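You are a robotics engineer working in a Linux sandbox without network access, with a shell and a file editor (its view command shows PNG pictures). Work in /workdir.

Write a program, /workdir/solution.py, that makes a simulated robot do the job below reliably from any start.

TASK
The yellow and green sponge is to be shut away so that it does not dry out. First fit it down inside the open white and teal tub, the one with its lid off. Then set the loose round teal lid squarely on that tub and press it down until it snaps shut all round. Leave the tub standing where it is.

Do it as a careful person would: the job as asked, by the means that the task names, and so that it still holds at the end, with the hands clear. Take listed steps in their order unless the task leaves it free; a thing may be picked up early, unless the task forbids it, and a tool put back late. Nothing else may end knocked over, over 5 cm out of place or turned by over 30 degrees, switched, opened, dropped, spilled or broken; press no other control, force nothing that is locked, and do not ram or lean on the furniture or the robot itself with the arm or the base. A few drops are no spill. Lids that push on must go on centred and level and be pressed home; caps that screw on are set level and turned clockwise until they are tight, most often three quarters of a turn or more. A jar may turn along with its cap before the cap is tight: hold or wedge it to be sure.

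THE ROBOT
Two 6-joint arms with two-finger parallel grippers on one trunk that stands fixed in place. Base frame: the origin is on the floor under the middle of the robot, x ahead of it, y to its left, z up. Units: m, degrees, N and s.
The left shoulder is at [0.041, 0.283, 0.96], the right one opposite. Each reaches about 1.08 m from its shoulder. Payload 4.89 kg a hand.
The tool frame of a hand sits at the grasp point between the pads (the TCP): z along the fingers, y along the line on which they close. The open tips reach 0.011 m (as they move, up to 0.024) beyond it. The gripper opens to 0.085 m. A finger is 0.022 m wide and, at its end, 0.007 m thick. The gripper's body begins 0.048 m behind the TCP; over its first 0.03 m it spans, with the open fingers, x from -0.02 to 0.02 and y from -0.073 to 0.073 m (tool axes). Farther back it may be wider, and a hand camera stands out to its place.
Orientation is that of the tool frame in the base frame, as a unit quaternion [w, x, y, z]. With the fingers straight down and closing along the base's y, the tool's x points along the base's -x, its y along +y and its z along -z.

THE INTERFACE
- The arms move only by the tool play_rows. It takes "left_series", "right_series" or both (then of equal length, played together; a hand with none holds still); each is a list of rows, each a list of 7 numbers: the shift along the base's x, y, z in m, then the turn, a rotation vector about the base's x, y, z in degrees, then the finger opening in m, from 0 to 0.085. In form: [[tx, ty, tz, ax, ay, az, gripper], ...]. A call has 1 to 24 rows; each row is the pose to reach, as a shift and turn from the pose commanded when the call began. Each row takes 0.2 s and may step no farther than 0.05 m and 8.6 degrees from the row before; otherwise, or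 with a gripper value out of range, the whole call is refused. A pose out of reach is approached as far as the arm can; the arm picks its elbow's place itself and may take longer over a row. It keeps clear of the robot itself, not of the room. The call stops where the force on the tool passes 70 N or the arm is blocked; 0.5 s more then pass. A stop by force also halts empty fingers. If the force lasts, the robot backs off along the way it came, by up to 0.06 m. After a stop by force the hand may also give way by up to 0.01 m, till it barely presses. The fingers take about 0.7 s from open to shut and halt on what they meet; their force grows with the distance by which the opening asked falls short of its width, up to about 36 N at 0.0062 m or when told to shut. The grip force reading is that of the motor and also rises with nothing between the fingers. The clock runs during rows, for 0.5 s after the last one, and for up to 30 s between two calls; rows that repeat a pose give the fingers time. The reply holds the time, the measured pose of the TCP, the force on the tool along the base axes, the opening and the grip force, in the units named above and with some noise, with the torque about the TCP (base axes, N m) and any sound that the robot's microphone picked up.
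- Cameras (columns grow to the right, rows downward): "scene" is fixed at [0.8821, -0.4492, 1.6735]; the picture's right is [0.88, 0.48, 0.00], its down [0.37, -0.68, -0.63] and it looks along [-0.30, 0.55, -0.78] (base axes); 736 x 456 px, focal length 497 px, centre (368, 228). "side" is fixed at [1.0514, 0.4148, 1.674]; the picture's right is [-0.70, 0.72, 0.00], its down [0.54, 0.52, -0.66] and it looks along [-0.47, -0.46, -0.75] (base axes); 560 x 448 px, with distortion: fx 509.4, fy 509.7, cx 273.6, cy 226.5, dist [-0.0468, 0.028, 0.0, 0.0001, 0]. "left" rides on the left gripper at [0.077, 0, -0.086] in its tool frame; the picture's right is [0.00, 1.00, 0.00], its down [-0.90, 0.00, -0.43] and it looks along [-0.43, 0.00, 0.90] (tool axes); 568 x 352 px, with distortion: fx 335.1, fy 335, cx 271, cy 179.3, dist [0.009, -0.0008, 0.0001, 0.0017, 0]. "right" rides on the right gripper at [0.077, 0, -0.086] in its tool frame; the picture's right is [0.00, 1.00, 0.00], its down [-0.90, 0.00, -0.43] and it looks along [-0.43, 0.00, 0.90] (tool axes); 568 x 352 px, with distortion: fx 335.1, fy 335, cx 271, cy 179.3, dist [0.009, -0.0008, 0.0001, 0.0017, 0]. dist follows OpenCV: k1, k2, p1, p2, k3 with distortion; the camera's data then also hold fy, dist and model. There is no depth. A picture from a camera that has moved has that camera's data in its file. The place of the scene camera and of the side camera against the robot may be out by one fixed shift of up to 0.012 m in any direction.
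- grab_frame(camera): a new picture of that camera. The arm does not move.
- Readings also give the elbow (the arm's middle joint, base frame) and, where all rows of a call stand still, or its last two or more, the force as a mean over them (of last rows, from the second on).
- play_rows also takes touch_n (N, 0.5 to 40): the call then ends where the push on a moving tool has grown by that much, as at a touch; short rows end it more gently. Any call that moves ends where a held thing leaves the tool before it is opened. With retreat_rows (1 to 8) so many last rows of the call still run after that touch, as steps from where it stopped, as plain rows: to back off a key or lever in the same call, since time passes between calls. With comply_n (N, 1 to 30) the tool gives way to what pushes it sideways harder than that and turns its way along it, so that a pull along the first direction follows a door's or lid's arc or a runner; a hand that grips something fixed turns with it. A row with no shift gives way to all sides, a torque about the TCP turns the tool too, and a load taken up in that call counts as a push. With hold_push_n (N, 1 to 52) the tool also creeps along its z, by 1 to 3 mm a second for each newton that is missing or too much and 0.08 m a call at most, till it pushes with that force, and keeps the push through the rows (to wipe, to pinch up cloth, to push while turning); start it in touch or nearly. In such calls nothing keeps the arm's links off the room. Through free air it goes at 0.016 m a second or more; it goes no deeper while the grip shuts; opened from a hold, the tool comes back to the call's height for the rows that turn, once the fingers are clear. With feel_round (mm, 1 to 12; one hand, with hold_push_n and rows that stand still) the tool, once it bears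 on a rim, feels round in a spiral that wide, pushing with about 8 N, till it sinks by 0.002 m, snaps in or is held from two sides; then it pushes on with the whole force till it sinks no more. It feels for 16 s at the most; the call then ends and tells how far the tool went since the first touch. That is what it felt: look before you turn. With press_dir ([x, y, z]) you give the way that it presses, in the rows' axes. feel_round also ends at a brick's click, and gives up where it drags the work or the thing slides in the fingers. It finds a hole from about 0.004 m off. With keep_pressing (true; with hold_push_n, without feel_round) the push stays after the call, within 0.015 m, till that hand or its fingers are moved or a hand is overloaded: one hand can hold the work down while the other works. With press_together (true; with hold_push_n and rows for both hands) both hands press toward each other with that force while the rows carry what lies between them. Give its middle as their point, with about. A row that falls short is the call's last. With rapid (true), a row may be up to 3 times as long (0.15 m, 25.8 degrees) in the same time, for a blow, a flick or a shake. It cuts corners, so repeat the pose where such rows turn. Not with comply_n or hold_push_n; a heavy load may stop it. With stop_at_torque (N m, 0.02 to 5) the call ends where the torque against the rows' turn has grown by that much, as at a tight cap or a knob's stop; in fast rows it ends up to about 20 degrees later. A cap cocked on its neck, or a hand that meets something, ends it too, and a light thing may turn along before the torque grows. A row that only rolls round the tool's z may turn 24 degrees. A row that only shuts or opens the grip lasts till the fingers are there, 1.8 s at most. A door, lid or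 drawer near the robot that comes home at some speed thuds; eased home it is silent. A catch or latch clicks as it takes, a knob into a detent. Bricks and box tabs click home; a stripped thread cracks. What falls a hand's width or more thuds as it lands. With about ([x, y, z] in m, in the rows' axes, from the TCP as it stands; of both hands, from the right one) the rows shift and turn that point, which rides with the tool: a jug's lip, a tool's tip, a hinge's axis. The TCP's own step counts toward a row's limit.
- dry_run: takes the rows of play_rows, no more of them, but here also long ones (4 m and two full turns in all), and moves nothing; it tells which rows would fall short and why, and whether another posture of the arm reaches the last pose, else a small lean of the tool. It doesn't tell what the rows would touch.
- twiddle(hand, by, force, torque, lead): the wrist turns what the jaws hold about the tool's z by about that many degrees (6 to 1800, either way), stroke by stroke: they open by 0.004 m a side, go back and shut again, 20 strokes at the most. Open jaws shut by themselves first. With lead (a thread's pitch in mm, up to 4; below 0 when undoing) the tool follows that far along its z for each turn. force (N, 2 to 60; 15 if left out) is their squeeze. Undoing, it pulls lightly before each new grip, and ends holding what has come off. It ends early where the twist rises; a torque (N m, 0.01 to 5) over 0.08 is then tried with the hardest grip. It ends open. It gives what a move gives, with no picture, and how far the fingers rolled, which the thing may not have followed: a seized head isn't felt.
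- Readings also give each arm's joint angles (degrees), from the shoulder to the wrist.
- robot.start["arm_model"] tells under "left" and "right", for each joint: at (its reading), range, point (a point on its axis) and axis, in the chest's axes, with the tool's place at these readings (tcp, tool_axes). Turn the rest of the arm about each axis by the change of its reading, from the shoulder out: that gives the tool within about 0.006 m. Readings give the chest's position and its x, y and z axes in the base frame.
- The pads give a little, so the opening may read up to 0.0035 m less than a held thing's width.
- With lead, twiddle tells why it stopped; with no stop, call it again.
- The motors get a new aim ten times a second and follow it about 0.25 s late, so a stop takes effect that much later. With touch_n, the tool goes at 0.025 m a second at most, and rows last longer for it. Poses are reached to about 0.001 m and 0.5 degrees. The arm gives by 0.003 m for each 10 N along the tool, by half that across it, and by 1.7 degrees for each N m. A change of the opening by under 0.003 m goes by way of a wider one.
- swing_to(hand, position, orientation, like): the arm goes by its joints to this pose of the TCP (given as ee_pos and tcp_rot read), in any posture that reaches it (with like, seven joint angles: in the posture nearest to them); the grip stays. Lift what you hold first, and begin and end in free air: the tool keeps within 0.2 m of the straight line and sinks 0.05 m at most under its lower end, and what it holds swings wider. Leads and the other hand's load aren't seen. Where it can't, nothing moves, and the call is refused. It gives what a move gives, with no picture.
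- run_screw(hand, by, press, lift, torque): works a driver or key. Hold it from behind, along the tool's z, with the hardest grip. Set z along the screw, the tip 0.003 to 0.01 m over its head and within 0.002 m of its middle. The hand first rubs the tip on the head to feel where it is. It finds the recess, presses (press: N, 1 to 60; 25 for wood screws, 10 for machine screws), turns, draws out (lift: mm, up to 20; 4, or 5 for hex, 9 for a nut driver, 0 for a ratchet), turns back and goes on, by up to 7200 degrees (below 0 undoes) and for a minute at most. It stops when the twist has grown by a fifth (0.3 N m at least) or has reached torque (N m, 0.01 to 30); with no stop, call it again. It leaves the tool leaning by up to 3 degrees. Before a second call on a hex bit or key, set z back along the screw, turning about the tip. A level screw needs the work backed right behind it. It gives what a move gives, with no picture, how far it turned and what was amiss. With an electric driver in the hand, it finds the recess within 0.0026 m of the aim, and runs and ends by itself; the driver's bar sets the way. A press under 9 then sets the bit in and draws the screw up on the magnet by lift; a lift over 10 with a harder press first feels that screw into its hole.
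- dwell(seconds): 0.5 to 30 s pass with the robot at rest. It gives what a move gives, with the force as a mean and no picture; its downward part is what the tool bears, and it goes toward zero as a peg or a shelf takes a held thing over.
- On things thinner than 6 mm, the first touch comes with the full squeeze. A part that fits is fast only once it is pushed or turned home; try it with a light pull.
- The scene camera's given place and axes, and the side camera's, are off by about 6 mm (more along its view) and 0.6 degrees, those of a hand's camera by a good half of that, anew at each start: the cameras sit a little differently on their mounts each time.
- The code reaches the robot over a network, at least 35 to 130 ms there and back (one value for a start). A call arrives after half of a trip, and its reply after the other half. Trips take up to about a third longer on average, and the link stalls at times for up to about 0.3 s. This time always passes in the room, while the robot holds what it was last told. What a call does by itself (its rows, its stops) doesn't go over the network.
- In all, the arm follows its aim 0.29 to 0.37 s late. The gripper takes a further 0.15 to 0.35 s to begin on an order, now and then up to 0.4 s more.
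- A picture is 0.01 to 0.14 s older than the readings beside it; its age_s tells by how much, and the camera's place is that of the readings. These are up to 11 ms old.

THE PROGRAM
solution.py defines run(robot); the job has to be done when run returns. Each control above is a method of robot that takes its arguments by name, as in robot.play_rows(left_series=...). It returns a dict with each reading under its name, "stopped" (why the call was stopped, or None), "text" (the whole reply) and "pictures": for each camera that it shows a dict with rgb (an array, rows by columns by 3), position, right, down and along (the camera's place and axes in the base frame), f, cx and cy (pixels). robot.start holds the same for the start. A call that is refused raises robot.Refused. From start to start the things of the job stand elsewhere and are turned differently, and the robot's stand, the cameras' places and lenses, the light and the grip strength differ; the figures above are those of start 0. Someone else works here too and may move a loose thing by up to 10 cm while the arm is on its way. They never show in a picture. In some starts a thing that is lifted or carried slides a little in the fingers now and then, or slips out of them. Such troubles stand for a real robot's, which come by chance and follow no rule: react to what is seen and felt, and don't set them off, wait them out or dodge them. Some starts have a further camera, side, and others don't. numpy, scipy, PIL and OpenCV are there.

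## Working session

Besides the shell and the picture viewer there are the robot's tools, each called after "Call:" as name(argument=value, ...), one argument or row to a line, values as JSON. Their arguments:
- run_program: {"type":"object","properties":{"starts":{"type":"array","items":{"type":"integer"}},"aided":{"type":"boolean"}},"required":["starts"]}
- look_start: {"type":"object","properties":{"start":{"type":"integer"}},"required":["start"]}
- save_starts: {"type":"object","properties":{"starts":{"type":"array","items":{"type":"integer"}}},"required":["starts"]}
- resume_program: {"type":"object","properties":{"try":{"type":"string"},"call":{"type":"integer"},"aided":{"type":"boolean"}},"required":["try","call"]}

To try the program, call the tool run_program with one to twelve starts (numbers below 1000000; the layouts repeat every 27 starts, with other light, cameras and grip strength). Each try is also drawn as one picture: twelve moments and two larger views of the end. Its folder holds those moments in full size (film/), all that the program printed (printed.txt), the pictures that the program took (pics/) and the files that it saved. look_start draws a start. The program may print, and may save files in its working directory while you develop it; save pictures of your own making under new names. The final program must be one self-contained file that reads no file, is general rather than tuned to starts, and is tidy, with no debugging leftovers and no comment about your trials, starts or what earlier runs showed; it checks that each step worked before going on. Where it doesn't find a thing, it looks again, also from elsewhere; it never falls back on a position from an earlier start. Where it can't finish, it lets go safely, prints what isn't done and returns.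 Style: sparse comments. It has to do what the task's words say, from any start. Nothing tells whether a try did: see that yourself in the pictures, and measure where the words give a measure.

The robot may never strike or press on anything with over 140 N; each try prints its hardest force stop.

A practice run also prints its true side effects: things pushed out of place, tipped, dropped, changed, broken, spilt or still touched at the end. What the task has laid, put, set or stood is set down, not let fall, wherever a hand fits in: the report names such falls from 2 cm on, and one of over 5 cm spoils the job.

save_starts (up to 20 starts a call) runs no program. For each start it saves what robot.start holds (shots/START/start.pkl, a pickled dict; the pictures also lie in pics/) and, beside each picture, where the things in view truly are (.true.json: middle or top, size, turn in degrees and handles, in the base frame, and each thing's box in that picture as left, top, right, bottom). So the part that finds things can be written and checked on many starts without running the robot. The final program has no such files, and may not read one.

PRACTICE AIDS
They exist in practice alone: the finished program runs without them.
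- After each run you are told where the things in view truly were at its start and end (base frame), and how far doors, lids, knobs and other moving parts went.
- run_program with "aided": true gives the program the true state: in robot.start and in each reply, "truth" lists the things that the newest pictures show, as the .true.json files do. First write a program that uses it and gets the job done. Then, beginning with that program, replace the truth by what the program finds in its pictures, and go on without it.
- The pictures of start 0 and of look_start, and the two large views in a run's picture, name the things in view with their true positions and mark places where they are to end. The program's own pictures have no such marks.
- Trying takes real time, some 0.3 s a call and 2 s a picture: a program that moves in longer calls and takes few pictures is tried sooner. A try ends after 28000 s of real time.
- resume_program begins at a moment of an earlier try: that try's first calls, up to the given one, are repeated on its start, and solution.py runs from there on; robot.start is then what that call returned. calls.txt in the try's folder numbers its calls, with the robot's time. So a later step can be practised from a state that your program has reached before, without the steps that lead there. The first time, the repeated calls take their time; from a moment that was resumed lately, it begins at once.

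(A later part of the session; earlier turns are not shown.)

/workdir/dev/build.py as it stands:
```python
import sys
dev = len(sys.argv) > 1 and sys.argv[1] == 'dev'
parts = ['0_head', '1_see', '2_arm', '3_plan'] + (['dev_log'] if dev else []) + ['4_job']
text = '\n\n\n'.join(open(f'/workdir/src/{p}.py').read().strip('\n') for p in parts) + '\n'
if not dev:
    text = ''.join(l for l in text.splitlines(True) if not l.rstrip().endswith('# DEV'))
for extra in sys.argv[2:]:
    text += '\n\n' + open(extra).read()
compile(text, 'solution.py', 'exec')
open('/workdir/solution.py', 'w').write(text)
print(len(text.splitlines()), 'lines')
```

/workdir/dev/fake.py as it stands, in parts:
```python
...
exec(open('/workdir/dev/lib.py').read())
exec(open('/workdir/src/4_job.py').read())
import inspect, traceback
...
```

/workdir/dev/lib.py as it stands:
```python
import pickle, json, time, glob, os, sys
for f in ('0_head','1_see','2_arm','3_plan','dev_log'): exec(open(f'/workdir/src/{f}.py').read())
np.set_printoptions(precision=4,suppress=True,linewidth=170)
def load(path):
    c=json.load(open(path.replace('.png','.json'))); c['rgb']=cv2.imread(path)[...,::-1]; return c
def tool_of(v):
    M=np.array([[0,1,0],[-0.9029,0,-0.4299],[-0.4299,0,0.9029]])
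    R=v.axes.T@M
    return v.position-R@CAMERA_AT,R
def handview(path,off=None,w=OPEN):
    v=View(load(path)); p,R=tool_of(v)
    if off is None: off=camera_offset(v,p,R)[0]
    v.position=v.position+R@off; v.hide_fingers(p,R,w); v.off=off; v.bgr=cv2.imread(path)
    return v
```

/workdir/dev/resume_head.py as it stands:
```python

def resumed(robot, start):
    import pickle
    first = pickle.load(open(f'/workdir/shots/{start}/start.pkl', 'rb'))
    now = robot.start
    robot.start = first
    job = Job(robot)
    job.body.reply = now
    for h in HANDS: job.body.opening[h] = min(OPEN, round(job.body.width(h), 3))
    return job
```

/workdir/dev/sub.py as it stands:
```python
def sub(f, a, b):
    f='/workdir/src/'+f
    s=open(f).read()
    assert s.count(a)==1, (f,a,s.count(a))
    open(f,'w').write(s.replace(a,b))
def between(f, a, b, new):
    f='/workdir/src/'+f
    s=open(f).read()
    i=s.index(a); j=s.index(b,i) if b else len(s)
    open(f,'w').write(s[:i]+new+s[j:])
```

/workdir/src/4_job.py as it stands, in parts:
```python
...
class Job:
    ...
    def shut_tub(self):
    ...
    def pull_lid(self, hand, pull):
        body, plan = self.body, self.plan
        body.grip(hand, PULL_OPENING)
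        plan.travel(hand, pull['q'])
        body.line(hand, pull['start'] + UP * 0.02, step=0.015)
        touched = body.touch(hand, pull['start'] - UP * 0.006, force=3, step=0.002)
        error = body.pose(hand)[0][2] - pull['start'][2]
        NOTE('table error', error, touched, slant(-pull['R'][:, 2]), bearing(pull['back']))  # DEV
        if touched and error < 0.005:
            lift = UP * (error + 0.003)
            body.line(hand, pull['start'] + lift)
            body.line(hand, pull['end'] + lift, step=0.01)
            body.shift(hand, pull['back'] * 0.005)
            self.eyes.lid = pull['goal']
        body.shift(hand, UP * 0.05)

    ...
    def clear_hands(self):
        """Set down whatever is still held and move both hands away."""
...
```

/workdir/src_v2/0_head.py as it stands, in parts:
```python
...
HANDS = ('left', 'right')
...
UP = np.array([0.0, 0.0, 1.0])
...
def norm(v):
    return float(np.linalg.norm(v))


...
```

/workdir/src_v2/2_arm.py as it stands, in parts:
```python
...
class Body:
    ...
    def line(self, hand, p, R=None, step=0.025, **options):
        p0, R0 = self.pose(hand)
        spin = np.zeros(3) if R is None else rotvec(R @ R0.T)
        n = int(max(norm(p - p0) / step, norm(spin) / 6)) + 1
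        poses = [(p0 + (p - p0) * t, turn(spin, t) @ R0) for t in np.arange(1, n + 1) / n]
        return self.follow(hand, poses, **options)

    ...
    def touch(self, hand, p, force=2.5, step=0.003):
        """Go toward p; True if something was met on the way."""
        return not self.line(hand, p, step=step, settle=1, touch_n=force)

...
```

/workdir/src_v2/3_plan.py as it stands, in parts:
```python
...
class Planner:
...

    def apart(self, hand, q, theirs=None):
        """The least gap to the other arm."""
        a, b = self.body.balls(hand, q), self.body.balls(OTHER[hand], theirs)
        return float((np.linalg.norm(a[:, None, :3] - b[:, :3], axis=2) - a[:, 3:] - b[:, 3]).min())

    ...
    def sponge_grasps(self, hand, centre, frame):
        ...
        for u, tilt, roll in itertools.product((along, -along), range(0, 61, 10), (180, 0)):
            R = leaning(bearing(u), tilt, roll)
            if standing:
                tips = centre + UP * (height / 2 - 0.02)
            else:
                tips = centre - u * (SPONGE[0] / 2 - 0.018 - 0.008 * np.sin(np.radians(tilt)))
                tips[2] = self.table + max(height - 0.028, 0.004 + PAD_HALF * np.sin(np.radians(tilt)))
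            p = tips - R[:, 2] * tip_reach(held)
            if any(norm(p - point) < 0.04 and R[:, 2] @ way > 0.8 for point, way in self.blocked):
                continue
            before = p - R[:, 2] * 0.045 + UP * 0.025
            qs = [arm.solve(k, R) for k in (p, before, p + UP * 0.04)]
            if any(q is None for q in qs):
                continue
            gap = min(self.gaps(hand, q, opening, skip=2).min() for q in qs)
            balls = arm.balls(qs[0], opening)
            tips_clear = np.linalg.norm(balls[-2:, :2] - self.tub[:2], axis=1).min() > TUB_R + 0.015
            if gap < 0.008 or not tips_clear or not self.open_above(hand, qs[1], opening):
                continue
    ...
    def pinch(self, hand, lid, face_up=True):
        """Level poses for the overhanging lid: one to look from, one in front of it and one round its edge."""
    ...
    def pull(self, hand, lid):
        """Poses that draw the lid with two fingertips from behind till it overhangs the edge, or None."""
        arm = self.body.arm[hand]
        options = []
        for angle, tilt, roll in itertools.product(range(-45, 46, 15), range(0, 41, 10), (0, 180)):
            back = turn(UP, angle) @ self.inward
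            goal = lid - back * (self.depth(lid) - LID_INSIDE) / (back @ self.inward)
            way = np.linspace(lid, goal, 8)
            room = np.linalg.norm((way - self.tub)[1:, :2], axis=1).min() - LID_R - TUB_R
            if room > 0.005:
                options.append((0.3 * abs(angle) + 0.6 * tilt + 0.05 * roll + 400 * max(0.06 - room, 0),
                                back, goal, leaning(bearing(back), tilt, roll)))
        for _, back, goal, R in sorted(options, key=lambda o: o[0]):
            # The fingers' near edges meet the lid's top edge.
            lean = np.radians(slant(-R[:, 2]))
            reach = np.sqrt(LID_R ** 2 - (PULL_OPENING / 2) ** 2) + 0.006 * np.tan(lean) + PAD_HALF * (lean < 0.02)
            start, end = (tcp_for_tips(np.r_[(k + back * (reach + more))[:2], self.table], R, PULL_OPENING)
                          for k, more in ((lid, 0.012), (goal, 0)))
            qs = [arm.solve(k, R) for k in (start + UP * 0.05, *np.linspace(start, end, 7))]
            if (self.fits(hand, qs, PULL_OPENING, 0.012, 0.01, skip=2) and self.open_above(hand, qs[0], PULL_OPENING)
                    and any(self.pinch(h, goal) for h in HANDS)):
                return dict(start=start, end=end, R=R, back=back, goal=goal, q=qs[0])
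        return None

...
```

```bash
cd /workdir && for d in runs/039_*; do echo "== $d $(grep -m1 '^map' $d/log.txt | grep -oP '\[[^]]*\]' | head -1)"; grep -B2 -A8 DROPPED $d/log.txt | grep -E "^  lid|w 0.0(09|0[0-9])[0-9]* 3[0-9]" | head -2 | cut -c1-150; done; sed -n '/DROPPED/,$p' runs/039_start26/log.txt | cut -c1-190 | head -130
```

```text
== runs/039_start0 [0.682  0.201  0.8568]
  lid [0.7156 0.1973 0.8627] [0.012  0.0401] 0.027777777777777776 0.1111111111111111
  lid [0.7539 0.19   0.8617] [-0.022   0.1826] 1.0 0.0
== runs/039_start1 [0.684  0.1962 0.8571]
  lid [0.6839 0.2101 0.863 ] [ 0.0022 -0.003 ] 0.027777777777777776 0.027777777777777776
  lid [0.6397 0.1284 0.8619] [-0.002  -0.0067] 0.027777777777777776 0.09722222222222222
== runs/039_start10 [0.736  0.153  0.8574]
  lid [0.767  0.1548 0.8631] [-0.046   0.0005] 0.027777777777777776 0.05555555555555555
  lid [0.8001 0.1535 0.8624] [-0.5415 -0.002 ] 0.9027777777777778 0.0
== runs/039_start12 [0.633  0.2562 0.8571]
  lid [0.6617 0.2956 0.8631] [0.0027 0.0041] 0.027777777777777776 0.027777777777777776
  lid [0.7173 0.2884 0.8621] [-0.6411 -0.2766] 0.9305555555555556 0.0
== runs/039_start13 [0.634  0.198  0.8564]
  lid [0.686  0.1961 0.8624] [-0.3295 -0.332 ] 0.9444444444444444 0.0
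== runs/039_start17 [0.63   0.153  0.8575]
  lid [0.6694 0.1601 0.8634] [ 0.0079 -0.0009] 0.0 0.06944444444444445
  lid [0.5348 0.2511 0.8623] [ 0.0035 -0.0094] 0.0 0.027777777777777776
== runs/039_start20 [0.682  0.2028 0.8577]
  lid [0.6996 0.2047 0.8629] [-0.0021 -0.0037] 0.027777777777777776 0.0
  lid [0.7468 0.1936 0.8628] [-0.5838 -0.2661] 1.0 0.0
== runs/039_start21 [0.701  0.198  0.8568]
  lid [0.6972 0.1988 0.8626] [0. 0.] 0.0 0.0
  lid [0.8486 0.202  0.8616] [-0.0613  0.0206] 0.4444444444444444 0.0
== runs/039_start26 [0.679  0.189  0.8574]
  lid [0.6993 0.2055 0.8627] [-0.0032  0.0004] 0.041666666666666664 0.0
  lid [0.747  0.2007 0.8623] [-0.233  -0.0915] 1.0 0.0
== runs/039_start3 [0.728  0.1938 0.8572]
  lid [0.7447 0.1969 0.8625] [0. 0.] 0.0 0.0
  lid [0.911  0.1877 0.862 ] [-0.0978  0.0994] 0.4444444444444444 0.375
== runs/039_start4 [0.683  0.192  0.8576]
  lid [0.7078 0.1874 0.8632] [-0.0052  0.0115] 0.0 0.1111111111111111
  lid [0.8056 0.1964 0.8625] [-0.1354  0.2095] 0.6388888888888888 0.041666666666666664
== runs/039_start7 [0.684  0.252  0.8571]
  lid [0.7261 0.2424 0.8634] [-0.4287 -0.0414] 0.9027777777777778 0.0
DROPPED {'name': 'lid', 'centre': [0.748, 0.201, 0.863], 'size': [0.112, 0.112, 0.01], 'yaw': -90.0, 'tilt': 180, 'foot_top_z': [0.858, 0.867]}
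  #74 158.6 l 17  [0.4998, 0.3592, 1.1886] F [-0.8, 0.3, -0.1] w 0.0 33.9  sponge[0.77, -0.032, 0.909] er tub[0.777, -0.028, 0.921] lid[0.748, 0.201, 0.863]180
  #75 161.6 r 12  [0.6373, 0.1439, 0.9779] F [-0.3, 0.1, 0.9] w 0.0851 0.0  sponge[0.77, -0.032, 0.909] er tub[0.777, -0.028, 0.921] lid[0.748, 0.201, 0.863]180
  #76 look right
  lid [0.6993 0.2055 0.8627] [-0.0032  0.0004] 0.041666666666666664 0.0
  lid [0.747  0.2007 0.8623] [-0.233  -0.0915] 1.0 0.0
  #77 163.7 l 3  [0.4999, 0.3592, 1.1886] F [1.1, 0.7, 0.0] w 0.0502 0.0  sponge[0.77, -0.032, 0.909] er tub[0.777, -0.028, 0.921] lid[0.748, 0.201, 0.863]180
  #78 169.2 r 24  [0.5095, -0.3545, 1.1884] F [0.2, 0.5, 0.0] w 0.0851 0.1  sponge[0.77, -0.032, 0.909] er tub[0.777, -0.028, 0.921] lid[0.748, 0.201, 0.863]180
  #79 170.6 r 4  [0.5006, -0.3597, 1.1905] F [-0.1, 0.8, 0.0] w 0.0851 0.1  sponge[0.77, -0.032, 0.909] er tub[0.777, -0.028, 0.921] lid[0.748, 0.201, 0.863]180
  #80 173.2 l 10  [0.5134, 0.2526, 1.2614] F [0.0, 0.3, -0.1] w 0.0502 0.0  sponge[0.77, -0.032, 0.909] er tub[0.777, -0.028, 0.921]
  #81 176.6 l swing  [0.4998, 0.3603, 1.1902] F [0.6, 0.5, -0.5] w 0.0502 0.0  sponge[0.77, -0.032, 0.909] er tub[0.777, -0.028, 0.921] lid[0.748, 0.201, 0.863]180
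  #82 180.7 l 17  [0.8179, 0.2005, 0.9614] F [0.2, 0.3, 0.2] w 0.0502 0.0  sponge[0.77, -0.032, 0.909] er tub[0.777, -0.028, 0.921] lid[0.748, 0.201, 0.863]180
  #83 182.3 l 5  [0.819, 0.2012, 0.9296] F [-0.3, 0.2, -0.6] w 0.0502 0.0  sponge[0.77, -0.032, 0.909] er tub[0.777, -0.028, 0.921] lid[0.748, 0.201, 0.863]180
  #84 183.9 l 5  [0.818, 0.2005, 0.8969] F [0.4, 0.4, 0.0] w 0.0502 0.1  sponge[0.77, -0.032, 0.909] er tub[0.777, -0.028, 0.921] lid[0.748, 0.201, 0.863]180
  #85 186.8 l 14 {'touch_n': 3} [0.8179, 0.2006, 0.8791] F [0.0, -0.2, 1.2] w 0.0502 0.0 ['stopped in row 12 (left hand): TOUCH'] sponge[0.77, -0.032, 0.909] er tub[0.777, -0.028, 0.921] lid
table error 0.0011028366477200402 True 0.0 0.0
  #86 188.0 l 3  [0.8181, 0.2005, 0.8822] F [0.0, 0.4, 0.4] w 0.0502 0.0  sponge[0.77, -0.032, 0.909] er tub[0.777, -0.028, 0.921] lid[0.748, 0.201, 0.863]180
  #87 190.4 l 9  [0.7589, 0.2005, 0.882] F [-0.4, 0.8, -0.5] w 0.0502 0.1  sponge[0.77, -0.032, 0.909] er tub[0.777, -0.028, 0.921] lid[0.698, 0.2, 0.863]180
  #88 191.7 l 3  [0.7638, 0.2006, 0.8821] F [0.1, -0.4, 0.1] w 0.0502 0.1  sponge[0.77, -0.032, 0.909] er tub[0.777, -0.028, 0.921] lid[0.698, 0.2, 0.863]180
  #89 193.3 l 5  [0.7642, 0.2, 0.932] F [1.1, -1.1, -0.8] w 0.0502 0.1  sponge[0.77, -0.032, 0.909] er tub[0.777, -0.028, 0.921] lid[0.698, 0.2, 0.863]180
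  #90 195.2 l 3  [0.7643, 0.2, 0.9319] F [0.0, -0.4, 0.8] w 0.0854 0.1  sponge[0.77, -0.032, 0.909] er tub[0.777, -0.028, 0.921] lid[0.698, 0.2, 0.863]180
  #91 196.2 l 2  [0.7632, 0.1994, 0.963] F [0.1, 0.2, -0.4] w 0.085 0.1  sponge[0.77, -0.032, 0.909] er tub[0.777, -0.028, 0.921] lid[0.698, 0.2, 0.863]180
  #92 198.3 l 7  [0.6997, 0.2009, 1.0043] F [-0.3, 0.4, -0.2] w 0.0851 0.1  sponge[0.77, -0.032, 0.909] er tub[0.777, -0.028, 0.921] lid[0.698, 0.2, 0.863]180
  #93 look left
  lid [0.6975 0.1997 0.8623] [ 0.3753 -0.048 ] 0.9583333333333334 0.0
  #94 200.5 l 3  [0.6997, 0.2008, 1.0043] F [-0.4, 0.0, 0.8] w 0.0351 0.1  sponge[0.77, -0.032, 0.909] er tub[0.777, -0.028, 0.921] lid[0.698, 0.2, 0.863]180
  #95 204.1 l 15  [0.4995, 0.3611, 1.1888] F [-0.2, 0.7, 0.3] w 0.0351 0.1  sponge[0.77, -0.032, 0.909] er tub[0.777, -0.028, 0.921] lid[0.698, 0.2, 0.863]180
  #96 206.8 l 10  [0.4392, 0.2566, 1.1781] F [0.8, 0.6, -0.5] w 0.0351 0.2  sponge[0.77, -0.032, 0.909] er tub[0.777, -0.028, 0.921] lid[0.698, 0.2, 0.863]180
  #97 210.1 l swing  [0.5003, 0.36, 1.1901] F [-0.3, 0.6, -0.1] w 0.0351 0.0  sponge[0.77, -0.032, 0.909] er tub[0.777, -0.028, 0.921] lid[0.698, 0.2, 0.863]180
  #98 215.6 l 24  [0.6046, 0.2422, 1.0162] F [0.4, 0.8, -0.3] w 0.0351 0.2  sponge[0.77, -0.032, 0.909] er tub[0.777, -0.028, 0.921] lid[0.698, 0.2, 0.863]180
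  #99 217.8 l 8  [0.5984, 0.1996, 0.9624] F [-0.1, -0.2, -0.1] w 0.0351 0.1  sponge[0.77, -0.032, 0.909] er tub[0.777, -0.028, 0.921] lid[0.698, 0.2, 0.863]180
  #100 219.2 l 4  [0.5976, 0.2005, 0.953] F [-0.1, 0.3, -0.3] w 0.0351 0.1  sponge[0.77, -0.032, 0.909] er tub[0.777, -0.028, 0.921] lid[0.698, 0.2, 0.863]180
  #101 224.9 r 24  [0.729, -0.1044, 1.1271] F [-0.1, 0.1, -0.1] w 0.0851 0.0  sponge[0.77, -0.032, 0.909] er tub[0.777, -0.028, 0.921] lid[0.698, 0.2, 0.863]180
  #102 225.7 r 1  [0.729, -0.1045, 1.1271] F [0.3, -0.1, 0.6] w 0.0851 0.1  sponge[0.77, -0.032, 0.909] er tub[0.777, -0.028, 0.921] lid[0.698, 0.2, 0.863]180
  #103 look left
  lid [0.701  0.2004 0.8623] [0.3584 0.0273] 0.8472222222222222 0.2638888888888889
  #104 227.9 l 7  [0.5987, 0.1996, 0.8613] F [0.8, -0.4, -0.8] w 0.0351 0.1  sponge[0.77, -0.032, 0.909] er tub[0.777, -0.028, 0.921] lid[0.698, 0.2, 0.863]180
  #105 230.3 l 9 {'touch_n': 3} [0.6392, 0.1995, 0.8624] F [-0.2, 0.0, -0.4] w 0.0351 0.1  sponge[0.77, -0.032, 0.909] er tub[0.777, -0.028, 0.921] lid[0.698, 0.2, 0.863]180
  #106 232.9 l 6  [0.6393, 0.1995, 0.8624] F [0.7, -0.6, -0.8] w 0.0092 42.4  sponge[0.77, -0.032, 0.909] er tub[0.777, -0.028, 0.921] lid[0.698, 0.2, 0.865]178
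  #107 236.1 l 13  [0.708, 0.1985, 1.037] F [0.0, -0.2, 0.7] w 0.0092 43.1  sponge[0.77, -0.032, 0.909] er tub[0.777, -0.028, 0.921] lid[0.767, 0.199, 1.039]177 INHAND [ 0 -2 59]
  #108 240.7 l 24  [0.7099, 0.1995, 1.0368] F [0.6, 0.4, 0.9] w 0.0001 33.7 ['heard: thud', 'stopped in row 21 (left hand): the held thing left the tool'] sponge[0.77, -0.032, 0.909] er tub[
  #109 244.9 l 16  [0.5004, 0.3596, 1.1903] F [0.1, -0.1, -0.3] w 0.0001 34.2  sponge[0.77, -0.032, 0.909] er tub[0.777, -0.028, 0.921] lid[0.906, 0.088, 0.863]180
  #110 248.2 r 13  [0.6412, 0.1428, 0.9777] F [-0.2, 0.2, 0.4] w 0.0851 0.1  sponge[0.77, -0.032, 0.909] er tub[0.777, -0.028, 0.921] lid[0.906, 0.088, 0.863]180
  #111 look right
  lid [0.701  0.2004 0.8623] [0. 0.] 0.0 0.0
  lid [0.8884 0.0879 0.8622] [0.0382 0.0118] 0.05555555555555555 0.18055555555555555
  lid [0.8663 0.1284 0.8622] [-0.0518  0.0272] 0.05555555555555555 0.05555555555555555
  #112 254.0 r 24  [0.5098, -0.3539, 1.1877] F [0.5, 0.4, -0.1] w 0.0851 0.0  sponge[0.77, -0.032, 0.909] er tub[0.777, -0.028, 0.921]
  #113 255.4 r 4  [0.5014, -0.3591, 1.1898] F [0.4, 0.0, 0.1] w 0.0851 0.2  sponge[0.77, -0.032, 0.909] er tub[0.777, -0.028, 0.921]
  #114 258.0 l 10  [0.5113, 0.254, 1.2632] F [0.2, 0.9, -0.9] w 0.0001 33.7  sponge[0.77, -0.032, 0.909] er tub[0.777, -0.028, 0.921]
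  #115 261.4 l swing  [0.5004, 0.3599, 1.1897] F [-0.2, -0.6, 0.2] w 0.0001 34.9  sponge[0.77, -0.032, 0.909] er tub[0.777, -0.028, 0.921]
  #116 263.9 l 9  [0.5996, 0.2189, 1.2509] F [-0.4, 0.2, 0.1] w 0.0001 33.8  sponge[0.77, -0.032, 0.909] er tub[0.777, -0.028, 0.921]
  #117 266.3 r 9  [0.6003, -0.2198, 1.2513] F [-1.3, 0.0, -0.2] w 0.0851 0.1  sponge[0.77, -0.032, 0.909] er tub[0.777, -0.028, 0.921]
  #118 look scene
  #119 look side
  #120 look left
  #121 look right
  #122 269.0 l 3  [0.5996, 0.219, 1.2507] F [0.5, -0.2, -0.1] w 0.0853 0.1  sponge[0.77, -0.032, 0.909] er tub[0.777, -0.028, 0.921]
  #123 272.9 l 16  [0.8707, 0.0859, 1.0008] F [0.3, 0.4, -0.6] w 0.0853 0.0  sponge[0.77, -0.032, 0.909] er tub[0.777, -0.028, 0.921] lid[0.906, 0.088, 0.863]180
  #124 look left
  lid [0.9055 0.0878 0.8623] [-0.2447 -0.0347] 1.0 0.0
  #125 274.7 l 3  [0.8707, 0.086, 1.0009] F [0.1, 0.9, -0.3] w 0.0502 0.2  sponge[0.77, -0.032, 0.909] er tub[0.777, -0.028, 0.921] lid[0.906, 0.088, 0.863]180
  #126 276.2 l 4  [0.933, 0.0681, 0.9615] F [0.4, -0.4, -0.2] w 0.0502 0.1  sponge[0.77, -0.032, 0.909] er tub[0.777, -0.028, 0.921] lid[0.906, 0.088, 0.863]180
  #127 278.1 l 5  [0.9629, 0.0544, 0.9314] F [0.1, -0.4, 0.9] w 0.0502 0.1  sponge[0.77, -0.032, 0.909] er tub[0.777, -0.028, 0.921] lid[0.906, 0.088, 0.863]180
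  #128 279.7 l 5  [0.9625, 0.0545, 0.9028] F [-0.6, -0.7, 4.1] w 0.0502 0.3  sponge[0.77, -0.032, 0.909] er tub[0.777, -0.028, 0.921] lid[0.906, 0.088, 0.863]180
  #129 280.9 l 16 {'touch_n': 3} [0.9623, 0.0547, 0.9029] F [0.0, -0.7, 1.0] w 0.0502 0.1 ['stopped in row 3 (left hand): TOUCH'] sponge[0.77, -0.032, 0.909] er tub[0.777, -0.028, 0.921] lid
table error 0.022384957328921762 True 19.999999999999993 -29.999999999999996
  #130 282.5 l 5  [0.9627, 0.0546, 0.9515] F [0.2, 0.4, 0.4] w 0.0502 0.1  sponge[0.77, -0.032, 0.909] er tub[0.777, -0.028, 0.921] lid[0.906, 0.088, 0.863]180
  #131 284.4 l 3  [0.9627, 0.0545, 0.9515] F [-0.8, 0.3, -0.2] w 0.0851 0.2  sponge[0.77, -0.032, 0.909] er tub[0.777, -0.028, 0.921] lid[0.906, 0.088, 0.863]180
  #132 285.7 l 3  [0.936, 0.0669, 0.9624] F [-0.5, 0.0, -0.1] w 0.0851 0.0  sponge[0.77, -0.032, 0.909] er tub[0.777, -0.028, 0.921] lid[0.906, 0.088, 0.863]180
  #133 287.5 l 6  [0.8788, 0.0976, 1.0008] F [0.5, -0.3, 0.6] w 0.0851 0.1  sponge[0.77, -0.032, 0.909] er tub[0.777, -0.028, 0.921] lid[0.906, 0.088, 0.863]180
  #134 look left
  lid [0.9049 0.088  0.8624] [-0.352 -0.097] 1.0 0.0
  #135 289.5 l 3  [0.8788, 0.0976, 1.0008] F [-0.6, -0.2, 0.4] w 0.0505 0.0  sponge[0.77, -0.032, 0.909] er tub[0.777, -0.028, 0.921] lid[0.906, 0.088, 0.863]180
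  #136 291.3 l 5  [0.961, 0.0559, 0.9636] F [0.3, 0.7, 1.4] w 0.0505 0.0  sponge[0.77, -0.032, 0.909] er tub[0.777, -0.028, 0.921] lid[0.906, 0.088, 0.863]180
  #137 292.9 l 5  [0.9623, 0.0557, 0.9308] F [0.5, -0.2, -0.8] w 0.0505 0.0  sponge[0.77, -0.032, 0.909] er tub[0.777, -0.028, 0.921] lid[0.906, 0.088, 0.863]180
  #138 294.6 l 5  [0.9614, 0.0543, 0.9021] F [-0.7, 0.5, 2.7] w 0.0505 0.3  sponge[0.77, -0.032, 0.909] er tub[0.777, -0.028, 0.921] lid[0.906, 0.088, 0.863]180
  #139 295.7 l 15 {'touch_n': 3} [0.9615, 0.0542, 0.9022] F [0.2, -0.4, 2.4] w 0.0505 0.1 ['stopped in row 3 (left hand): TOUCH'] sponge[0.77, -0.032, 0.909] er tub[0.777, -0.028, 0.921] lid
table error 0.021684957328921728 True 19.999999999999993 -29.999999999999996
  #140 297.4 l 5  [0.9618, 0.0541, 0.9505] F [0.6, 0.7, 0.5] w 0.0505 0.0  sponge[0.77, -0.032, 0.909] er tub[0.777, -0.028, 0.921] lid[0.906, 0.088, 0.863]180
  #141 299.2 l 3  [0.9619, 0.0541, 0.9505] F [-0.7, 0.0, 0.4] w 0.0852 0.1  sponge[0.77, -0.032, 0.909] er tub[0.777, -0.028, 0.921] lid[0.906, 0.088, 0.863]180
  #142 300.3 l 2  [0.961, 0.0549, 0.9629] F [0.0, 0.1, -0.8] w 0.0852 0.0  sponge[0.77, -0.032, 0.909] er tub[0.777, -0.028, 0.921] lid[0.906, 0.088, 0.863]180
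  #143 302.3 l 7  [0.8797, 0.0997, 1.0014] F [0.5, -0.1, -0.3] w 0.0852 0.1  sponge[0.77, -0.032, 0.909] er tub[0.777, -0.028, 0.921] lid[0.906, 0.088, 0.863]180
  #144 look left
  lid [0.9053 0.0881 0.8625] [-0.1721 -0.0645] 0.9722222222222222 0.0
  #145 304.4 l 3  [0.8798, 0.0996, 1.0013] F [-0.1, -0.2, 0.3] w 0.0504 0.0  sponge[0.77, -0.032, 0.909] er tub[0.777, -0.028, 0.921] lid[0.906, 0.088, 0.863]180
  #146 306.0 l 5  [0.9601, 0.0539, 0.9636] F [0.4, 0.6, 1.2] w 0.0504 0.1  sponge[0.77, -0.032, 0.909] er tub[0.777, -0.028, 0.921] lid[0.906, 0.088, 0.863]180
  #147 307.6 l 5  [0.9625, 0.055, 0.9291] F [-0.8, -0.8, 0.7] w 0.0504 0.1  sponge[0.77, -0.032, 0.909] er tub[0.777, -0.028, 0.921] lid[0.906, 0.088, 0.863]180
  #148 309.1 l 4  [0.9618, 0.0555, 0.9021] F [-1.1, -0.4, 2.1] w 0.0504 0.2  sponge[0.77, -0.032, 0.909] er tub[0.777, -0.028, 0.921] lid[0.906, 0.088, 0.863]180
  #149 310.4 l 15 {'touch_n': 3} [0.962, 0.0554, 0.9022] F [-0.2, -0.1, 1.0] w 0.0504 0.0 ['stopped in row 4 (left hand): TOUCH'] sponge[0.77, -0.032, 0.909] er tub[0.777, -0.028, 0.921] lid
table error 0.021684957328921728 True 19.999999999999993 -29.999999999999996
  #150 312.0 l 5  [0.9612, 0.0552, 0.9506] F [-0.7, -0.2, 1.0] w 0.0504 0.0  sponge[0.77, -0.032, 0.909] er tub[0.777, -0.028, 0.921] lid[0.906, 0.088, 0.863]180
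  #151 313.9 l 3  [0.9613, 0.0552, 0.9504] F [-1.0, 0.9, 0.1] w 0.0854 0.2  sponge[0.77, -0.032, 0.909] er tub[0.777, -0.028, 0.921] lid[0.906, 0.088, 0.863]180
  #152 315.0 l 2  [0.962, 0.056, 0.9629] F [-0.1, 0.5, 0.0] w 0.0854 0.1  sponge[0.77, -0.032, 0.909] er tub[0.777, -0.028, 0.921] lid[0.906, 0.088, 0.863]180
  #153 317.0 l 7  [0.8784, 0.0986, 1.0012] F [-0.4, -0.8, 1.1] w 0.0854 0.2  sponge[0.77, -0.032, 0.909] er tub[0.777, -0.028, 0.921] lid[0.906, 0.088, 0.863]180
  #154 look left
  lid [0.9051 0.0881 0.8626] [-0.2139 -0.0859] 1.0 0.0
  #155 319.0 l 3  [0.8784, 0.0986, 1.0013] F [-0.3, 0.3, -0.6] w 0.0504 0.1  sponge[0.77, -0.032, 0.909] er tub[0.777, -0.028, 0.921] lid[0.906, 0.088, 0.863]180
  #156 320.7 l 5  [0.9604, 0.0551, 0.9617] F [0.3, -1.1, -0.6] w 0.0504 0.0  sponge[0.77, -0.032, 0.909] er tub[0.777, -0.028, 0.921] lid[0.906, 0.088, 0.863]180
  #157 322.3 l 5  [0.9628, 0.0558, 0.931] F [0.7, -0.8, 0.3] w 0.0504 0.0  sponge[0.77, -0.032, 0.909] er tub[0.777, -0.028, 0.921] lid[0.906, 0.088, 0.863]180
  #158 323.9 l 5  [0.9621, 0.0538, 0.9019] F [-0.1, 0.3, 3.9] w 0.0504 0.6  sponge[0.77, -0.032, 0.909] er tub[0.777, -0.028, 0.921] lid[0.906, 0.088, 0.863]180
  #159 325.1 l 15 {'touch_n': 3} [0.9624, 0.0539, 0.9021] F [-0.5, -0.9, 2.4] w 0.0504 0.1 ['stopped in row 3 (left hand): TOUCH'] sponge[0.77, -0.032, 0.909] er tub[0.777, -0.028, 0.921] li
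table error 0.02158495732892174 True 19.999999999999993 -29.999999999999996
  #160 326.8 l 5  [0.9622, 0.0556, 0.9518] F [0.3, 0.1, 0.0] w 0.0504 0.1  sponge[0.77, -0.032, 0.909] er tub[0.777, -0.028, 0.921] lid[0.906, 0.088, 0.863]180
  #161 328.7 l 3  [0.9622, 0.0556, 0.9517] F [0.6, 0.0, -0.3] w 0.0853 0.1  sponge[0.77, -0.032, 0.909] er tub[0.777, -0.028, 0.921] lid[0.906, 0.088, 0.863]180
  #162 330.1 l 3  [0.9353, 0.0664, 0.9608] F [0.8, 0.5, 0.2] w 0.0853 0.2  sponge[0.77, -0.032, 0.909] er tub[0.777, -0.028, 0.921] lid[0.906, 0.088, 0.863]180
  #163 331.9 l 6  [0.878, 0.0984, 1.002] F [0.2, -0.2, 0.2] w 0.0853 0.0  sponge[0.77, -0.032, 0.909] er tub[0.777, -0.028, 0.921] lid[0.906, 0.088, 0.863]180
  #164 look left
  lid [0.9051 0.088  0.8626] [-0.0804 -0.1017] 1.0 0.0
  #165 333.9 l 3  [0.878, 0.0983, 1.002] F [-0.1, 0.5, -0.3] w 0.0504 0.0  sponge[0.77, -0.032, 0.909] er tub[0.777, -0.028, 0.921] lid[0.906, 0.088, 0.863]180
  #166 335.7 l 5  [0.9612, 0.0556, 0.9623] F [0.7, 0.1, 1.2] w 0.0504 0.1  sponge[0.77, -0.032, 0.909] er tub[0.777, -0.028, 0.921] lid[0.906, 0.088, 0.863]180
  #167 337.1 l 4  [0.9618, 0.0537, 0.9312] F [-1.1, 0.2, -0.9] w 0.0504 0.1  sponge[0.77, -0.032, 0.909] er tub[0.777, -0.028, 0.921] lid[0.906, 0.088, 0.863]180
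  #168 338.7 l 5  [0.9626, 0.0546, 0.9023] F [0.2, 0.8, 1.7] w 0.0504 0.3  sponge[0.77, -0.032, 0.909] er tub[0.777, -0.028, 0.921] lid[0.906, 0.088, 0.863]180
  #169 339.9 l 15 {'touch_n': 3} [0.9627, 0.0549, 0.9024] F [-0.5, -0.3, 1.3] w 0.0504 0.0 ['stopped in row 3 (left hand): TOUCH'] sponge[0.77, -0.032, 0.909] er tub[0.777, -0.028, 0.921] li
table error 0.021884957328921706 True 19.999999999999993 -29.999999999999996
  #170 341.6 l 5  [0.9618, 0.0565, 0.9516] F [0.4, -0.5, 0.0] w 0.0504 0.0  sponge[0.77, -0.032, 0.909] er tub[0.777, -0.028, 0.921] lid[0.906, 0.088, 0.863]180
  #171 343.5 l 3  [0.9618, 0.0565, 0.9516] F [-0.4, -0.5, -0.3] w 0.0853 0.2  sponge[0.77, -0.032, 0.909] er tub[0.777, -0.028, 0.921] lid[0.906, 0.088, 0.863]180
  #172 344.5 l 2  [0.9618, 0.0566, 0.9617] F [-0.5, 0.0, -0.1] w 0.0853 0.0  sponge[0.77, -0.032, 0.909] er tub[0.777, -0.028, 0.921] lid[0.906, 0.088, 0.863]180
  #173 346.6 l 7  [0.8792, 0.0964, 1.0016] F [-0.6, 0.2, 0.2] w 0.0853 0.1  sponge[0.77, -0.032, 0.909] er tub[0.777, -0.028, 0.921] lid[0.906, 0.088, 0.863]180
  #174 look left
  lid [0.9052 0.0879 0.8627] [-0.0155 -0.0662] 1.0 0.0
  #175 348.6 l 3  [0.8792, 0.0964, 1.0015] F [0.4, -0.1, -0.9] w 0.0503 0.0  sponge[0.77, -0.032, 0.909] er tub[0.777, -0.028, 0.921] lid[0.906, 0.088, 0.863]180
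  #176 350.2 l 5  [0.961, 0.055, 0.9626] F [-0.3, 0.7, -0.2] w 0.0503 0.0  sponge[0.77, -0.032, 0.909] er tub[0.777, -0.028, 0.921] lid[0.906, 0.088, 0.863]180
  #177 351.7 l 4  [0.9619, 0.0543, 0.9309] F [-0.5, 0.3, -0.2] w 0.0503 0.1  sponge[0.77, -0.032, 0.909] er tub[0.777, -0.028, 0.921] lid[0.906, 0.088, 0.863]180
  #178 353.3 l 5  [0.9621, 0.0561, 0.9016] F [-0.1, -1.0, 1.7] w 0.0503 0.4  sponge[0.77, -0.032, 0.909] er tub[0.777, -0.028, 0.921] lid[0.906, 0.088, 0.863]180
  #179 354.5 l 15 {'touch_n': 3} [0.9621, 0.0562, 0.9016] F [0.2, -0.1, 1.5] w 0.0503 0.1 ['stopped in row 3 (left hand): TOUCH'] sponge[0.77, -0.032, 0.909] er tub[0.777, -0.028, 0.921] lid
table error 0.021084957328921683 True 19.999999999999993 -29.999999999999996
  #180 356.1 l 5  [0.9628, 0.056, 0.9507] F [-0.4, -0.2, -0.5] w 0.0503 0.1  sponge[0.77, -0.032, 0.909] er tub[0.777, -0.028, 0.921] lid[0.906, 0.088, 0.863]180
  #181 358.0 l 3  [0.9628, 0.056, 0.9506] F [0.1, -0.3, -0.3] w 0.0851 0.0  sponge[0.77, -0.032, 0.909] er tub[0.777, -0.028, 0.921] lid[0.906, 0.088, 0.863]180
  #182 359.0 l 2  [0.9629, 0.0573, 0.9622] F [-0.2, 0.0, 0.2] w 0.0851 0.1  sponge[0.77, -0.032, 0.909] er tub[0.777, -0.028, 0.921] lid[0.906, 0.088, 0.863]180
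```

```bash
cd /workdir && cat runs/03[016]*/log.txt | grep "^table error" | awk '{printf "%.1f%s ", $3*1000, ($4=="True"?"":"!")}'; echo; grep -n "def pull_lid" -A18 src/4_job.py; python3 - <<'E'
exec(open('dev/sub.py').read())
sub('3_plan.py','''            if any(norm(p - point) < 0.04 and R[:, 2] @ way > 0.8 for point, way in self.blocked):
                continue
''','''            if self.was_blocked(p, R):
                continue
''')
sub('3_plan.py','''    def apart(self, hand, q, theirs=None):
''','''    def was_blocked(self, p, R):
        """Whether the hand has met something on its way to a pose much like this one."""
        return any(norm(p - point) < 0.04 and R[:, 2] @ way > 0.8 for point, way in self.blocked)

    def apart(self, hand, q, theirs=None):
''')
sub('3_plan.py','''                    and any(self.pinch(h, goal) for h in HANDS)):
''','''                    and not self.was_blocked(start, R) and any(self.pinch(h, goal) for h in HANDS)):
''')
sub('4_job.py','''        body.line(hand, pull['start'] + UP * 0.02, step=0.015)
        touched = body.touch(hand, pull['start'] - UP * 0.006, force=3, step=0.002)
''','''        touched = (body.touch(hand, pull['start'] + UP * 0.015, force=5, step=0.005)
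                   or body.touch(hand, pull['start'] - UP * 0.006, force=3, step=0.002))
''')
sub('4_job.py','''        if touched and error < 0.005:
''','''        if error > 0.005:
            plan.blocked.append((pull['start'], pull['R'][:, 2]))
        elif touched:
''')
E
cat > dev/res26.py <<'E'
def run(robot):
    job = resumed(robot, 26)
    P = job.plan
    P.table, P.edge_point, P.inward, P.tub = 0.8574, np.array([0.675, 0.19, 0.8574]), np.array([1., 0, 0]), np.array([0.777, -0.028, 0.9824])
    job.eyes.lid, job.edge_felt = np.array([0.905, 0.088, 0.8622]), True
    job.shut_tub()
    job.clear_hands()
    print('done')
E
grep -A3 "touch_n': 3} \[0.6" runs/039_start26/log.txt | head -4 | cut -c1-140; sed -n 124,130p runs/039_start26/calls.txt; python3 dev/build.py dev dev/resume_head.py dev/res26.py
```

```text
1.8 2.0 2.1 2.0 0.7 1.0 1.7 2.0 1.5 1.2 2.0 1.0 1.9 2.2 2.8 1.4 1.0 1.8 1.6 2.0 1.1 1.5 2.0 2.2 1.9 1.7 2.9 1.2 0.9 0.7 
364:    def pull_lid(self, hand, pull):
365-        body, plan = self.body, self.plan
366-        body.grip(hand, PULL_OPENING)
367-        plan.travel(hand, pull['q'])
368-        body.line(hand, pull['start'] + UP * 0.02, step=0.015)
369-        touched = body.touch(hand, pull['start'] - UP * 0.006, force=3, step=0.002)
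370-        error = body.pose(hand)[0][2] - pull['start'][2]
371-        NOTE('table error', error, touched, slant(-pull['R'][:, 2]), bearing(pull['back']))  # DEV
372-        if touched and error < 0.005:
373-            lift = UP * (error + 0.003)
374-            body.line(hand, pull['start'] + lift)
375-            body.line(hand, pull['end'] + lift, step=0.01)
376-            body.shift(hand, pull['back'] * 0.005)
377-            self.eyes.lid = pull['goal']
378-        body.shift(hand, UP * 0.05)
379-
380-    def fetch_lid(self, hand, pinch):
381-        """Pinch the overhanging lid and lay it on the tub. Returns the hand that watches the tub."""
382-        body, plan, eyes = self.body, self.plan, self.eyes
  #40 89.3 l 10 {'touch_n': 3} [0.6385, 0.2, 0.8671] F [-0.6, -0.1, -1.2] w 0.0504 0.1  sponge[0.77, -0.032, 0.909] er tub[0.777, -0.028, 0.
  #41 91.9 l 22 {'touch_n': 3} [0.6688, 0.2003, 0.8676] F [0.0, 0.7, 1.0] w 0.0504 0.0 ['stopped in row 10 (left hand): TOUCH'] sponge[0.77,
  #42 93.1 l 3  [0.6608, 0.1991, 0.8675] F [0.4, -0.4, 1.1] w 0.0504 0.0  sponge[0.77, -0.032, 0.909] er tub[0.777, -0.028, 0.921] lid[0.82,
  #43 94.7 l 5  [0.6604, 0.1985, 0.9184] F [-0.2, 0.1, -0.5] w 0.0504 0.0  sponge[0.77, -0.032, 0.909] er tub[0.777, -0.028, 0.921] lid[0.82
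124 272.9 s play_rows
125 272.9 s grab_frame
126 274.7 s play_rows
127 276.2 s play_rows
128 278.1 s play_rows
129 279.7 s play_rows
130 280.9 s play_rows
1573 lines
```

```bash
cd /workdir && python3 - <<'E'
exec(open('dev/sub.py').read())
sub('4_job.py','if error > 0.005:','if error > 0.006:')
E
python3 dev/build.py dev dev/resume_head.py dev/res26.py
```

```text
1573 lines
```

Call:
resume_program(
  try="039_start26",
  call=125,
  aided=true,
)

```text
start 26: the program ran to its end; ended at 464 s after 90 calls; force stops 0; side effects: none; picture: runs/040_start26/film.png
truly, at the start (base frame, m): sponge middle [0.832, -0.41, 0.874]; stain powder tub middle [0.781, -0.026, 0.921], turned -104.0 degrees
truly, at the end (base frame, m): sponge middle [0.771, -0.032, 0.909]; stain powder tub middle [0.778, -0.028, 0.921], turned -104.0 degrees
truly, parts that move: top drawer slides from 0 (shut) to 440 (open) mm: 0 at the start, 0 to 0 on the way, 0 at the end; second drawer slides from 0 (shut) to 440 (open) mm: 0 at the start, 0 to 0 on the way, 0 at the end; right cupboard door turns from 0 (shut) to 95 (open) degrees: 0 at the start, 0 to 0 on the way, 0 at the end
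done
```

```bash
cd /workdir && grep -E "table error|^  lid|press |trouble|hold_push" runs/040_start26/log.txt | cut -c1-170; python3 dev/build.py dev >/dev/null; timeout 500 python3 dev/fake.py 0 81 2>&1 | grep -v "ok \[\]"
```

```text
  lid [0.905  0.0878 0.8623] [-0.1265 -0.1502] 1.0 0.0
table error 0.021948787347868315 True 19.999999999999993 -29.999999999999996
  lid [0.9056 0.0881 0.8624] [-0.1252 -0.1626] 1.0 0.0
  #16 301.5 l 10 {'hold_push_n': 3, 'press_dir': [0, 0, -1]} [0.9198, 0.1581, 0.8865] F [-0.9, -1.1, 3.4] w 0.0 32.9  sponge[0.77, -0.032, 0.909] er tub[0.777, -0.028, 0.
  lid [0.9057 0.1425 0.8624] [-0.1489  0.0215] 1.0 0.0
table error 0.0008487873478683072 True 19.999999999999993 0.0
  lid [0.6918 0.1422 0.8623] [ 0.4108 -0.0936] 1.0 0.0
  lid [0.6949 0.1426 0.8623] [0.5575 0.0054] 0.8333333333333334 0.2638888888888889
  lid [ 0.7599 -0.0146  0.986 ] [-3.8443  2.6731] 0.9027777777777778 1.0
  lid [ 0.7778 -0.0289  0.9836] [-0.1613 -0.5857] 0.9166666666666666 1.0
  lid [ 0.7781 -0.0283  0.9836] [-2.0299 -0.6955] 0.5833333333333334 0.6944444444444444
press 20 True -0.00020000000000020002
press 20 False -0.000500000000000167
press 20 False -0.000600000000000156
press 20 False -0.000500000000000167
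press 20 False -0.000500000000000167
4 lid [0.067 0.037] tub [ 0.87 -0.04] when 0 calls 111 ok ['relay'] 4s
39 lid [-0.047 -0.012] tub [0.703 0.108] when 0 calls 103 ok ['drag lid'] 4s
49 tub [-0.053 -0.035] tub [ 0.826 -0.094] when 0 calls 112 ok ['relay'] 4s
54 tub [0.066 0.069] tub [0.801 0.073] when 0 calls 104 ok ['drag lid'] 4s
58 sponge [-0.049  0.026] tub [ 0.87 -0.04] when 0 calls 107 ok ['relay'] 4s
59 lid [ 0.022 -0.042] tub [0.82  0.023] when 0 calls 106 ok ['drag lid'] 4s
61 sponge [ 0.011 -0.08 ] tub [0.776 0.083] when 0 calls 110 ok ['relay'] 5s
69 tub [-0.091 -0.015] tub [0.687 0.016] when 0 calls 108 ok ['relay'] 5s
```

View /workdir/runs/040_start26/film.png

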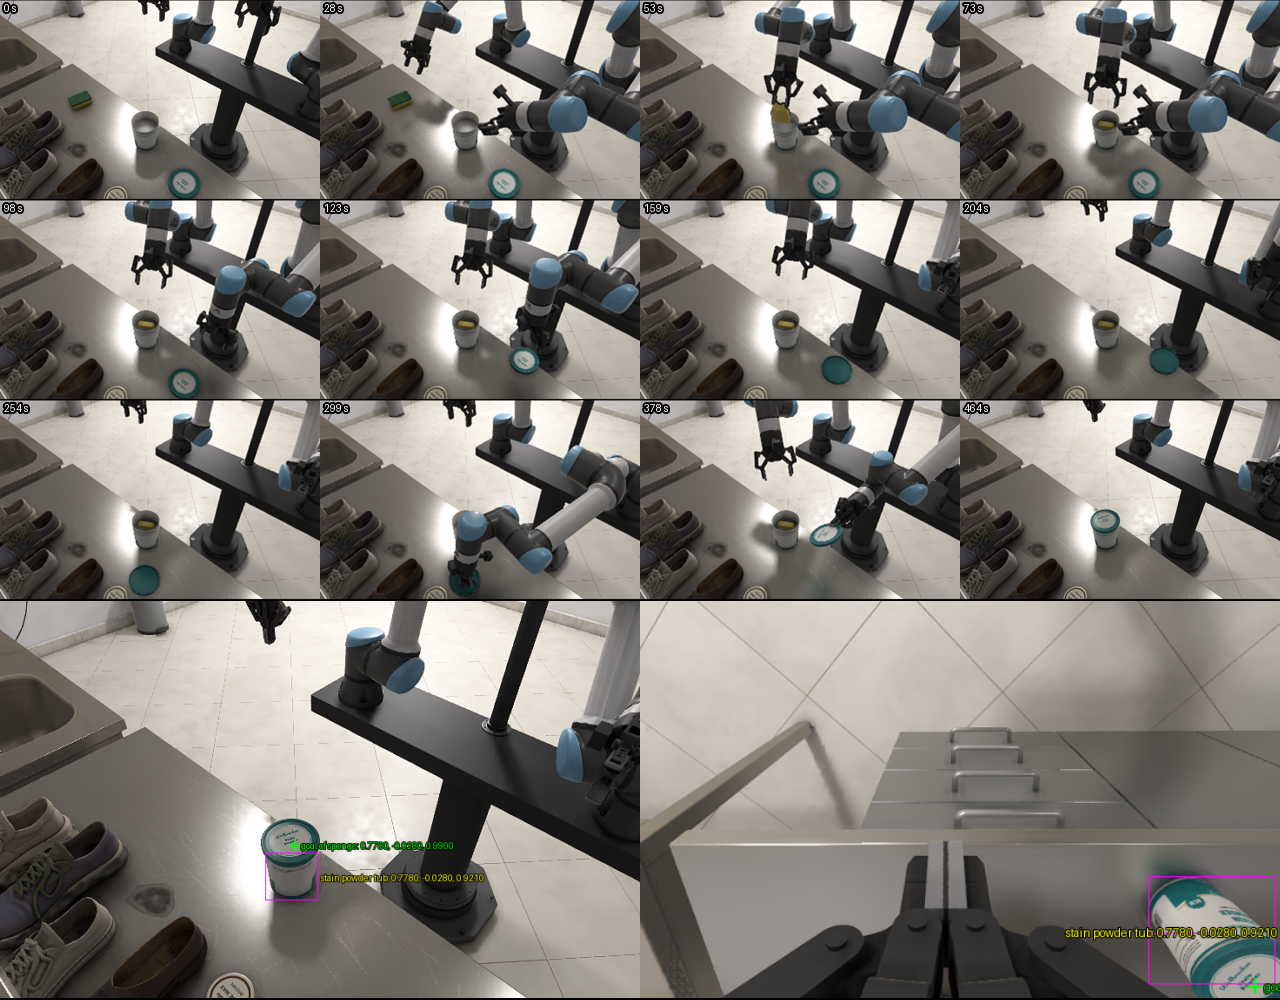

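```bash
cd /workdir && python3 dev/build.py && wc -l solution.py && grep -cE "DEV|NOTE|LOG|truth|open\(|pickle" solution.py; awk 'length>120' solution.py | wc -l; python3 -m pyflakes solution.py 2>&1 | head; python3 -c "import ast;ast.parse(open('solution.py').read())"; ls runs | tail -5; ls dev src
```

```text
1500 lines
1500 solution.py
0
0
python3.13: No module named pyflakes
039_start26
039_start3
039_start4
039_start7
040_start26
dev:
base.py
brief.sh
build.py
e1.py
e2.py
e3.py
e4.py
e5.py
e6.py
ends.py
ex.py
fake.py
fault.py
final_v1.py
final_v2.py
fl.py
fl_high.py
held.py
lib.py
mont.py
noside.py
pics.py
res26.py
resume_head.py
resume_tail.py
s0.py
show.sh
sub.py
sum.py
t1.py
t10.py
t11.py
t12.py
t13.py
t14.py
t2.py
t3.py
t4.py
t5.py
t5a.py
t6.py
t7.py
t8.py
t9.py

src:
0_head.py
1_see.py
2_arm.py
3_plan.py
4_job.py
dev_log.py
```

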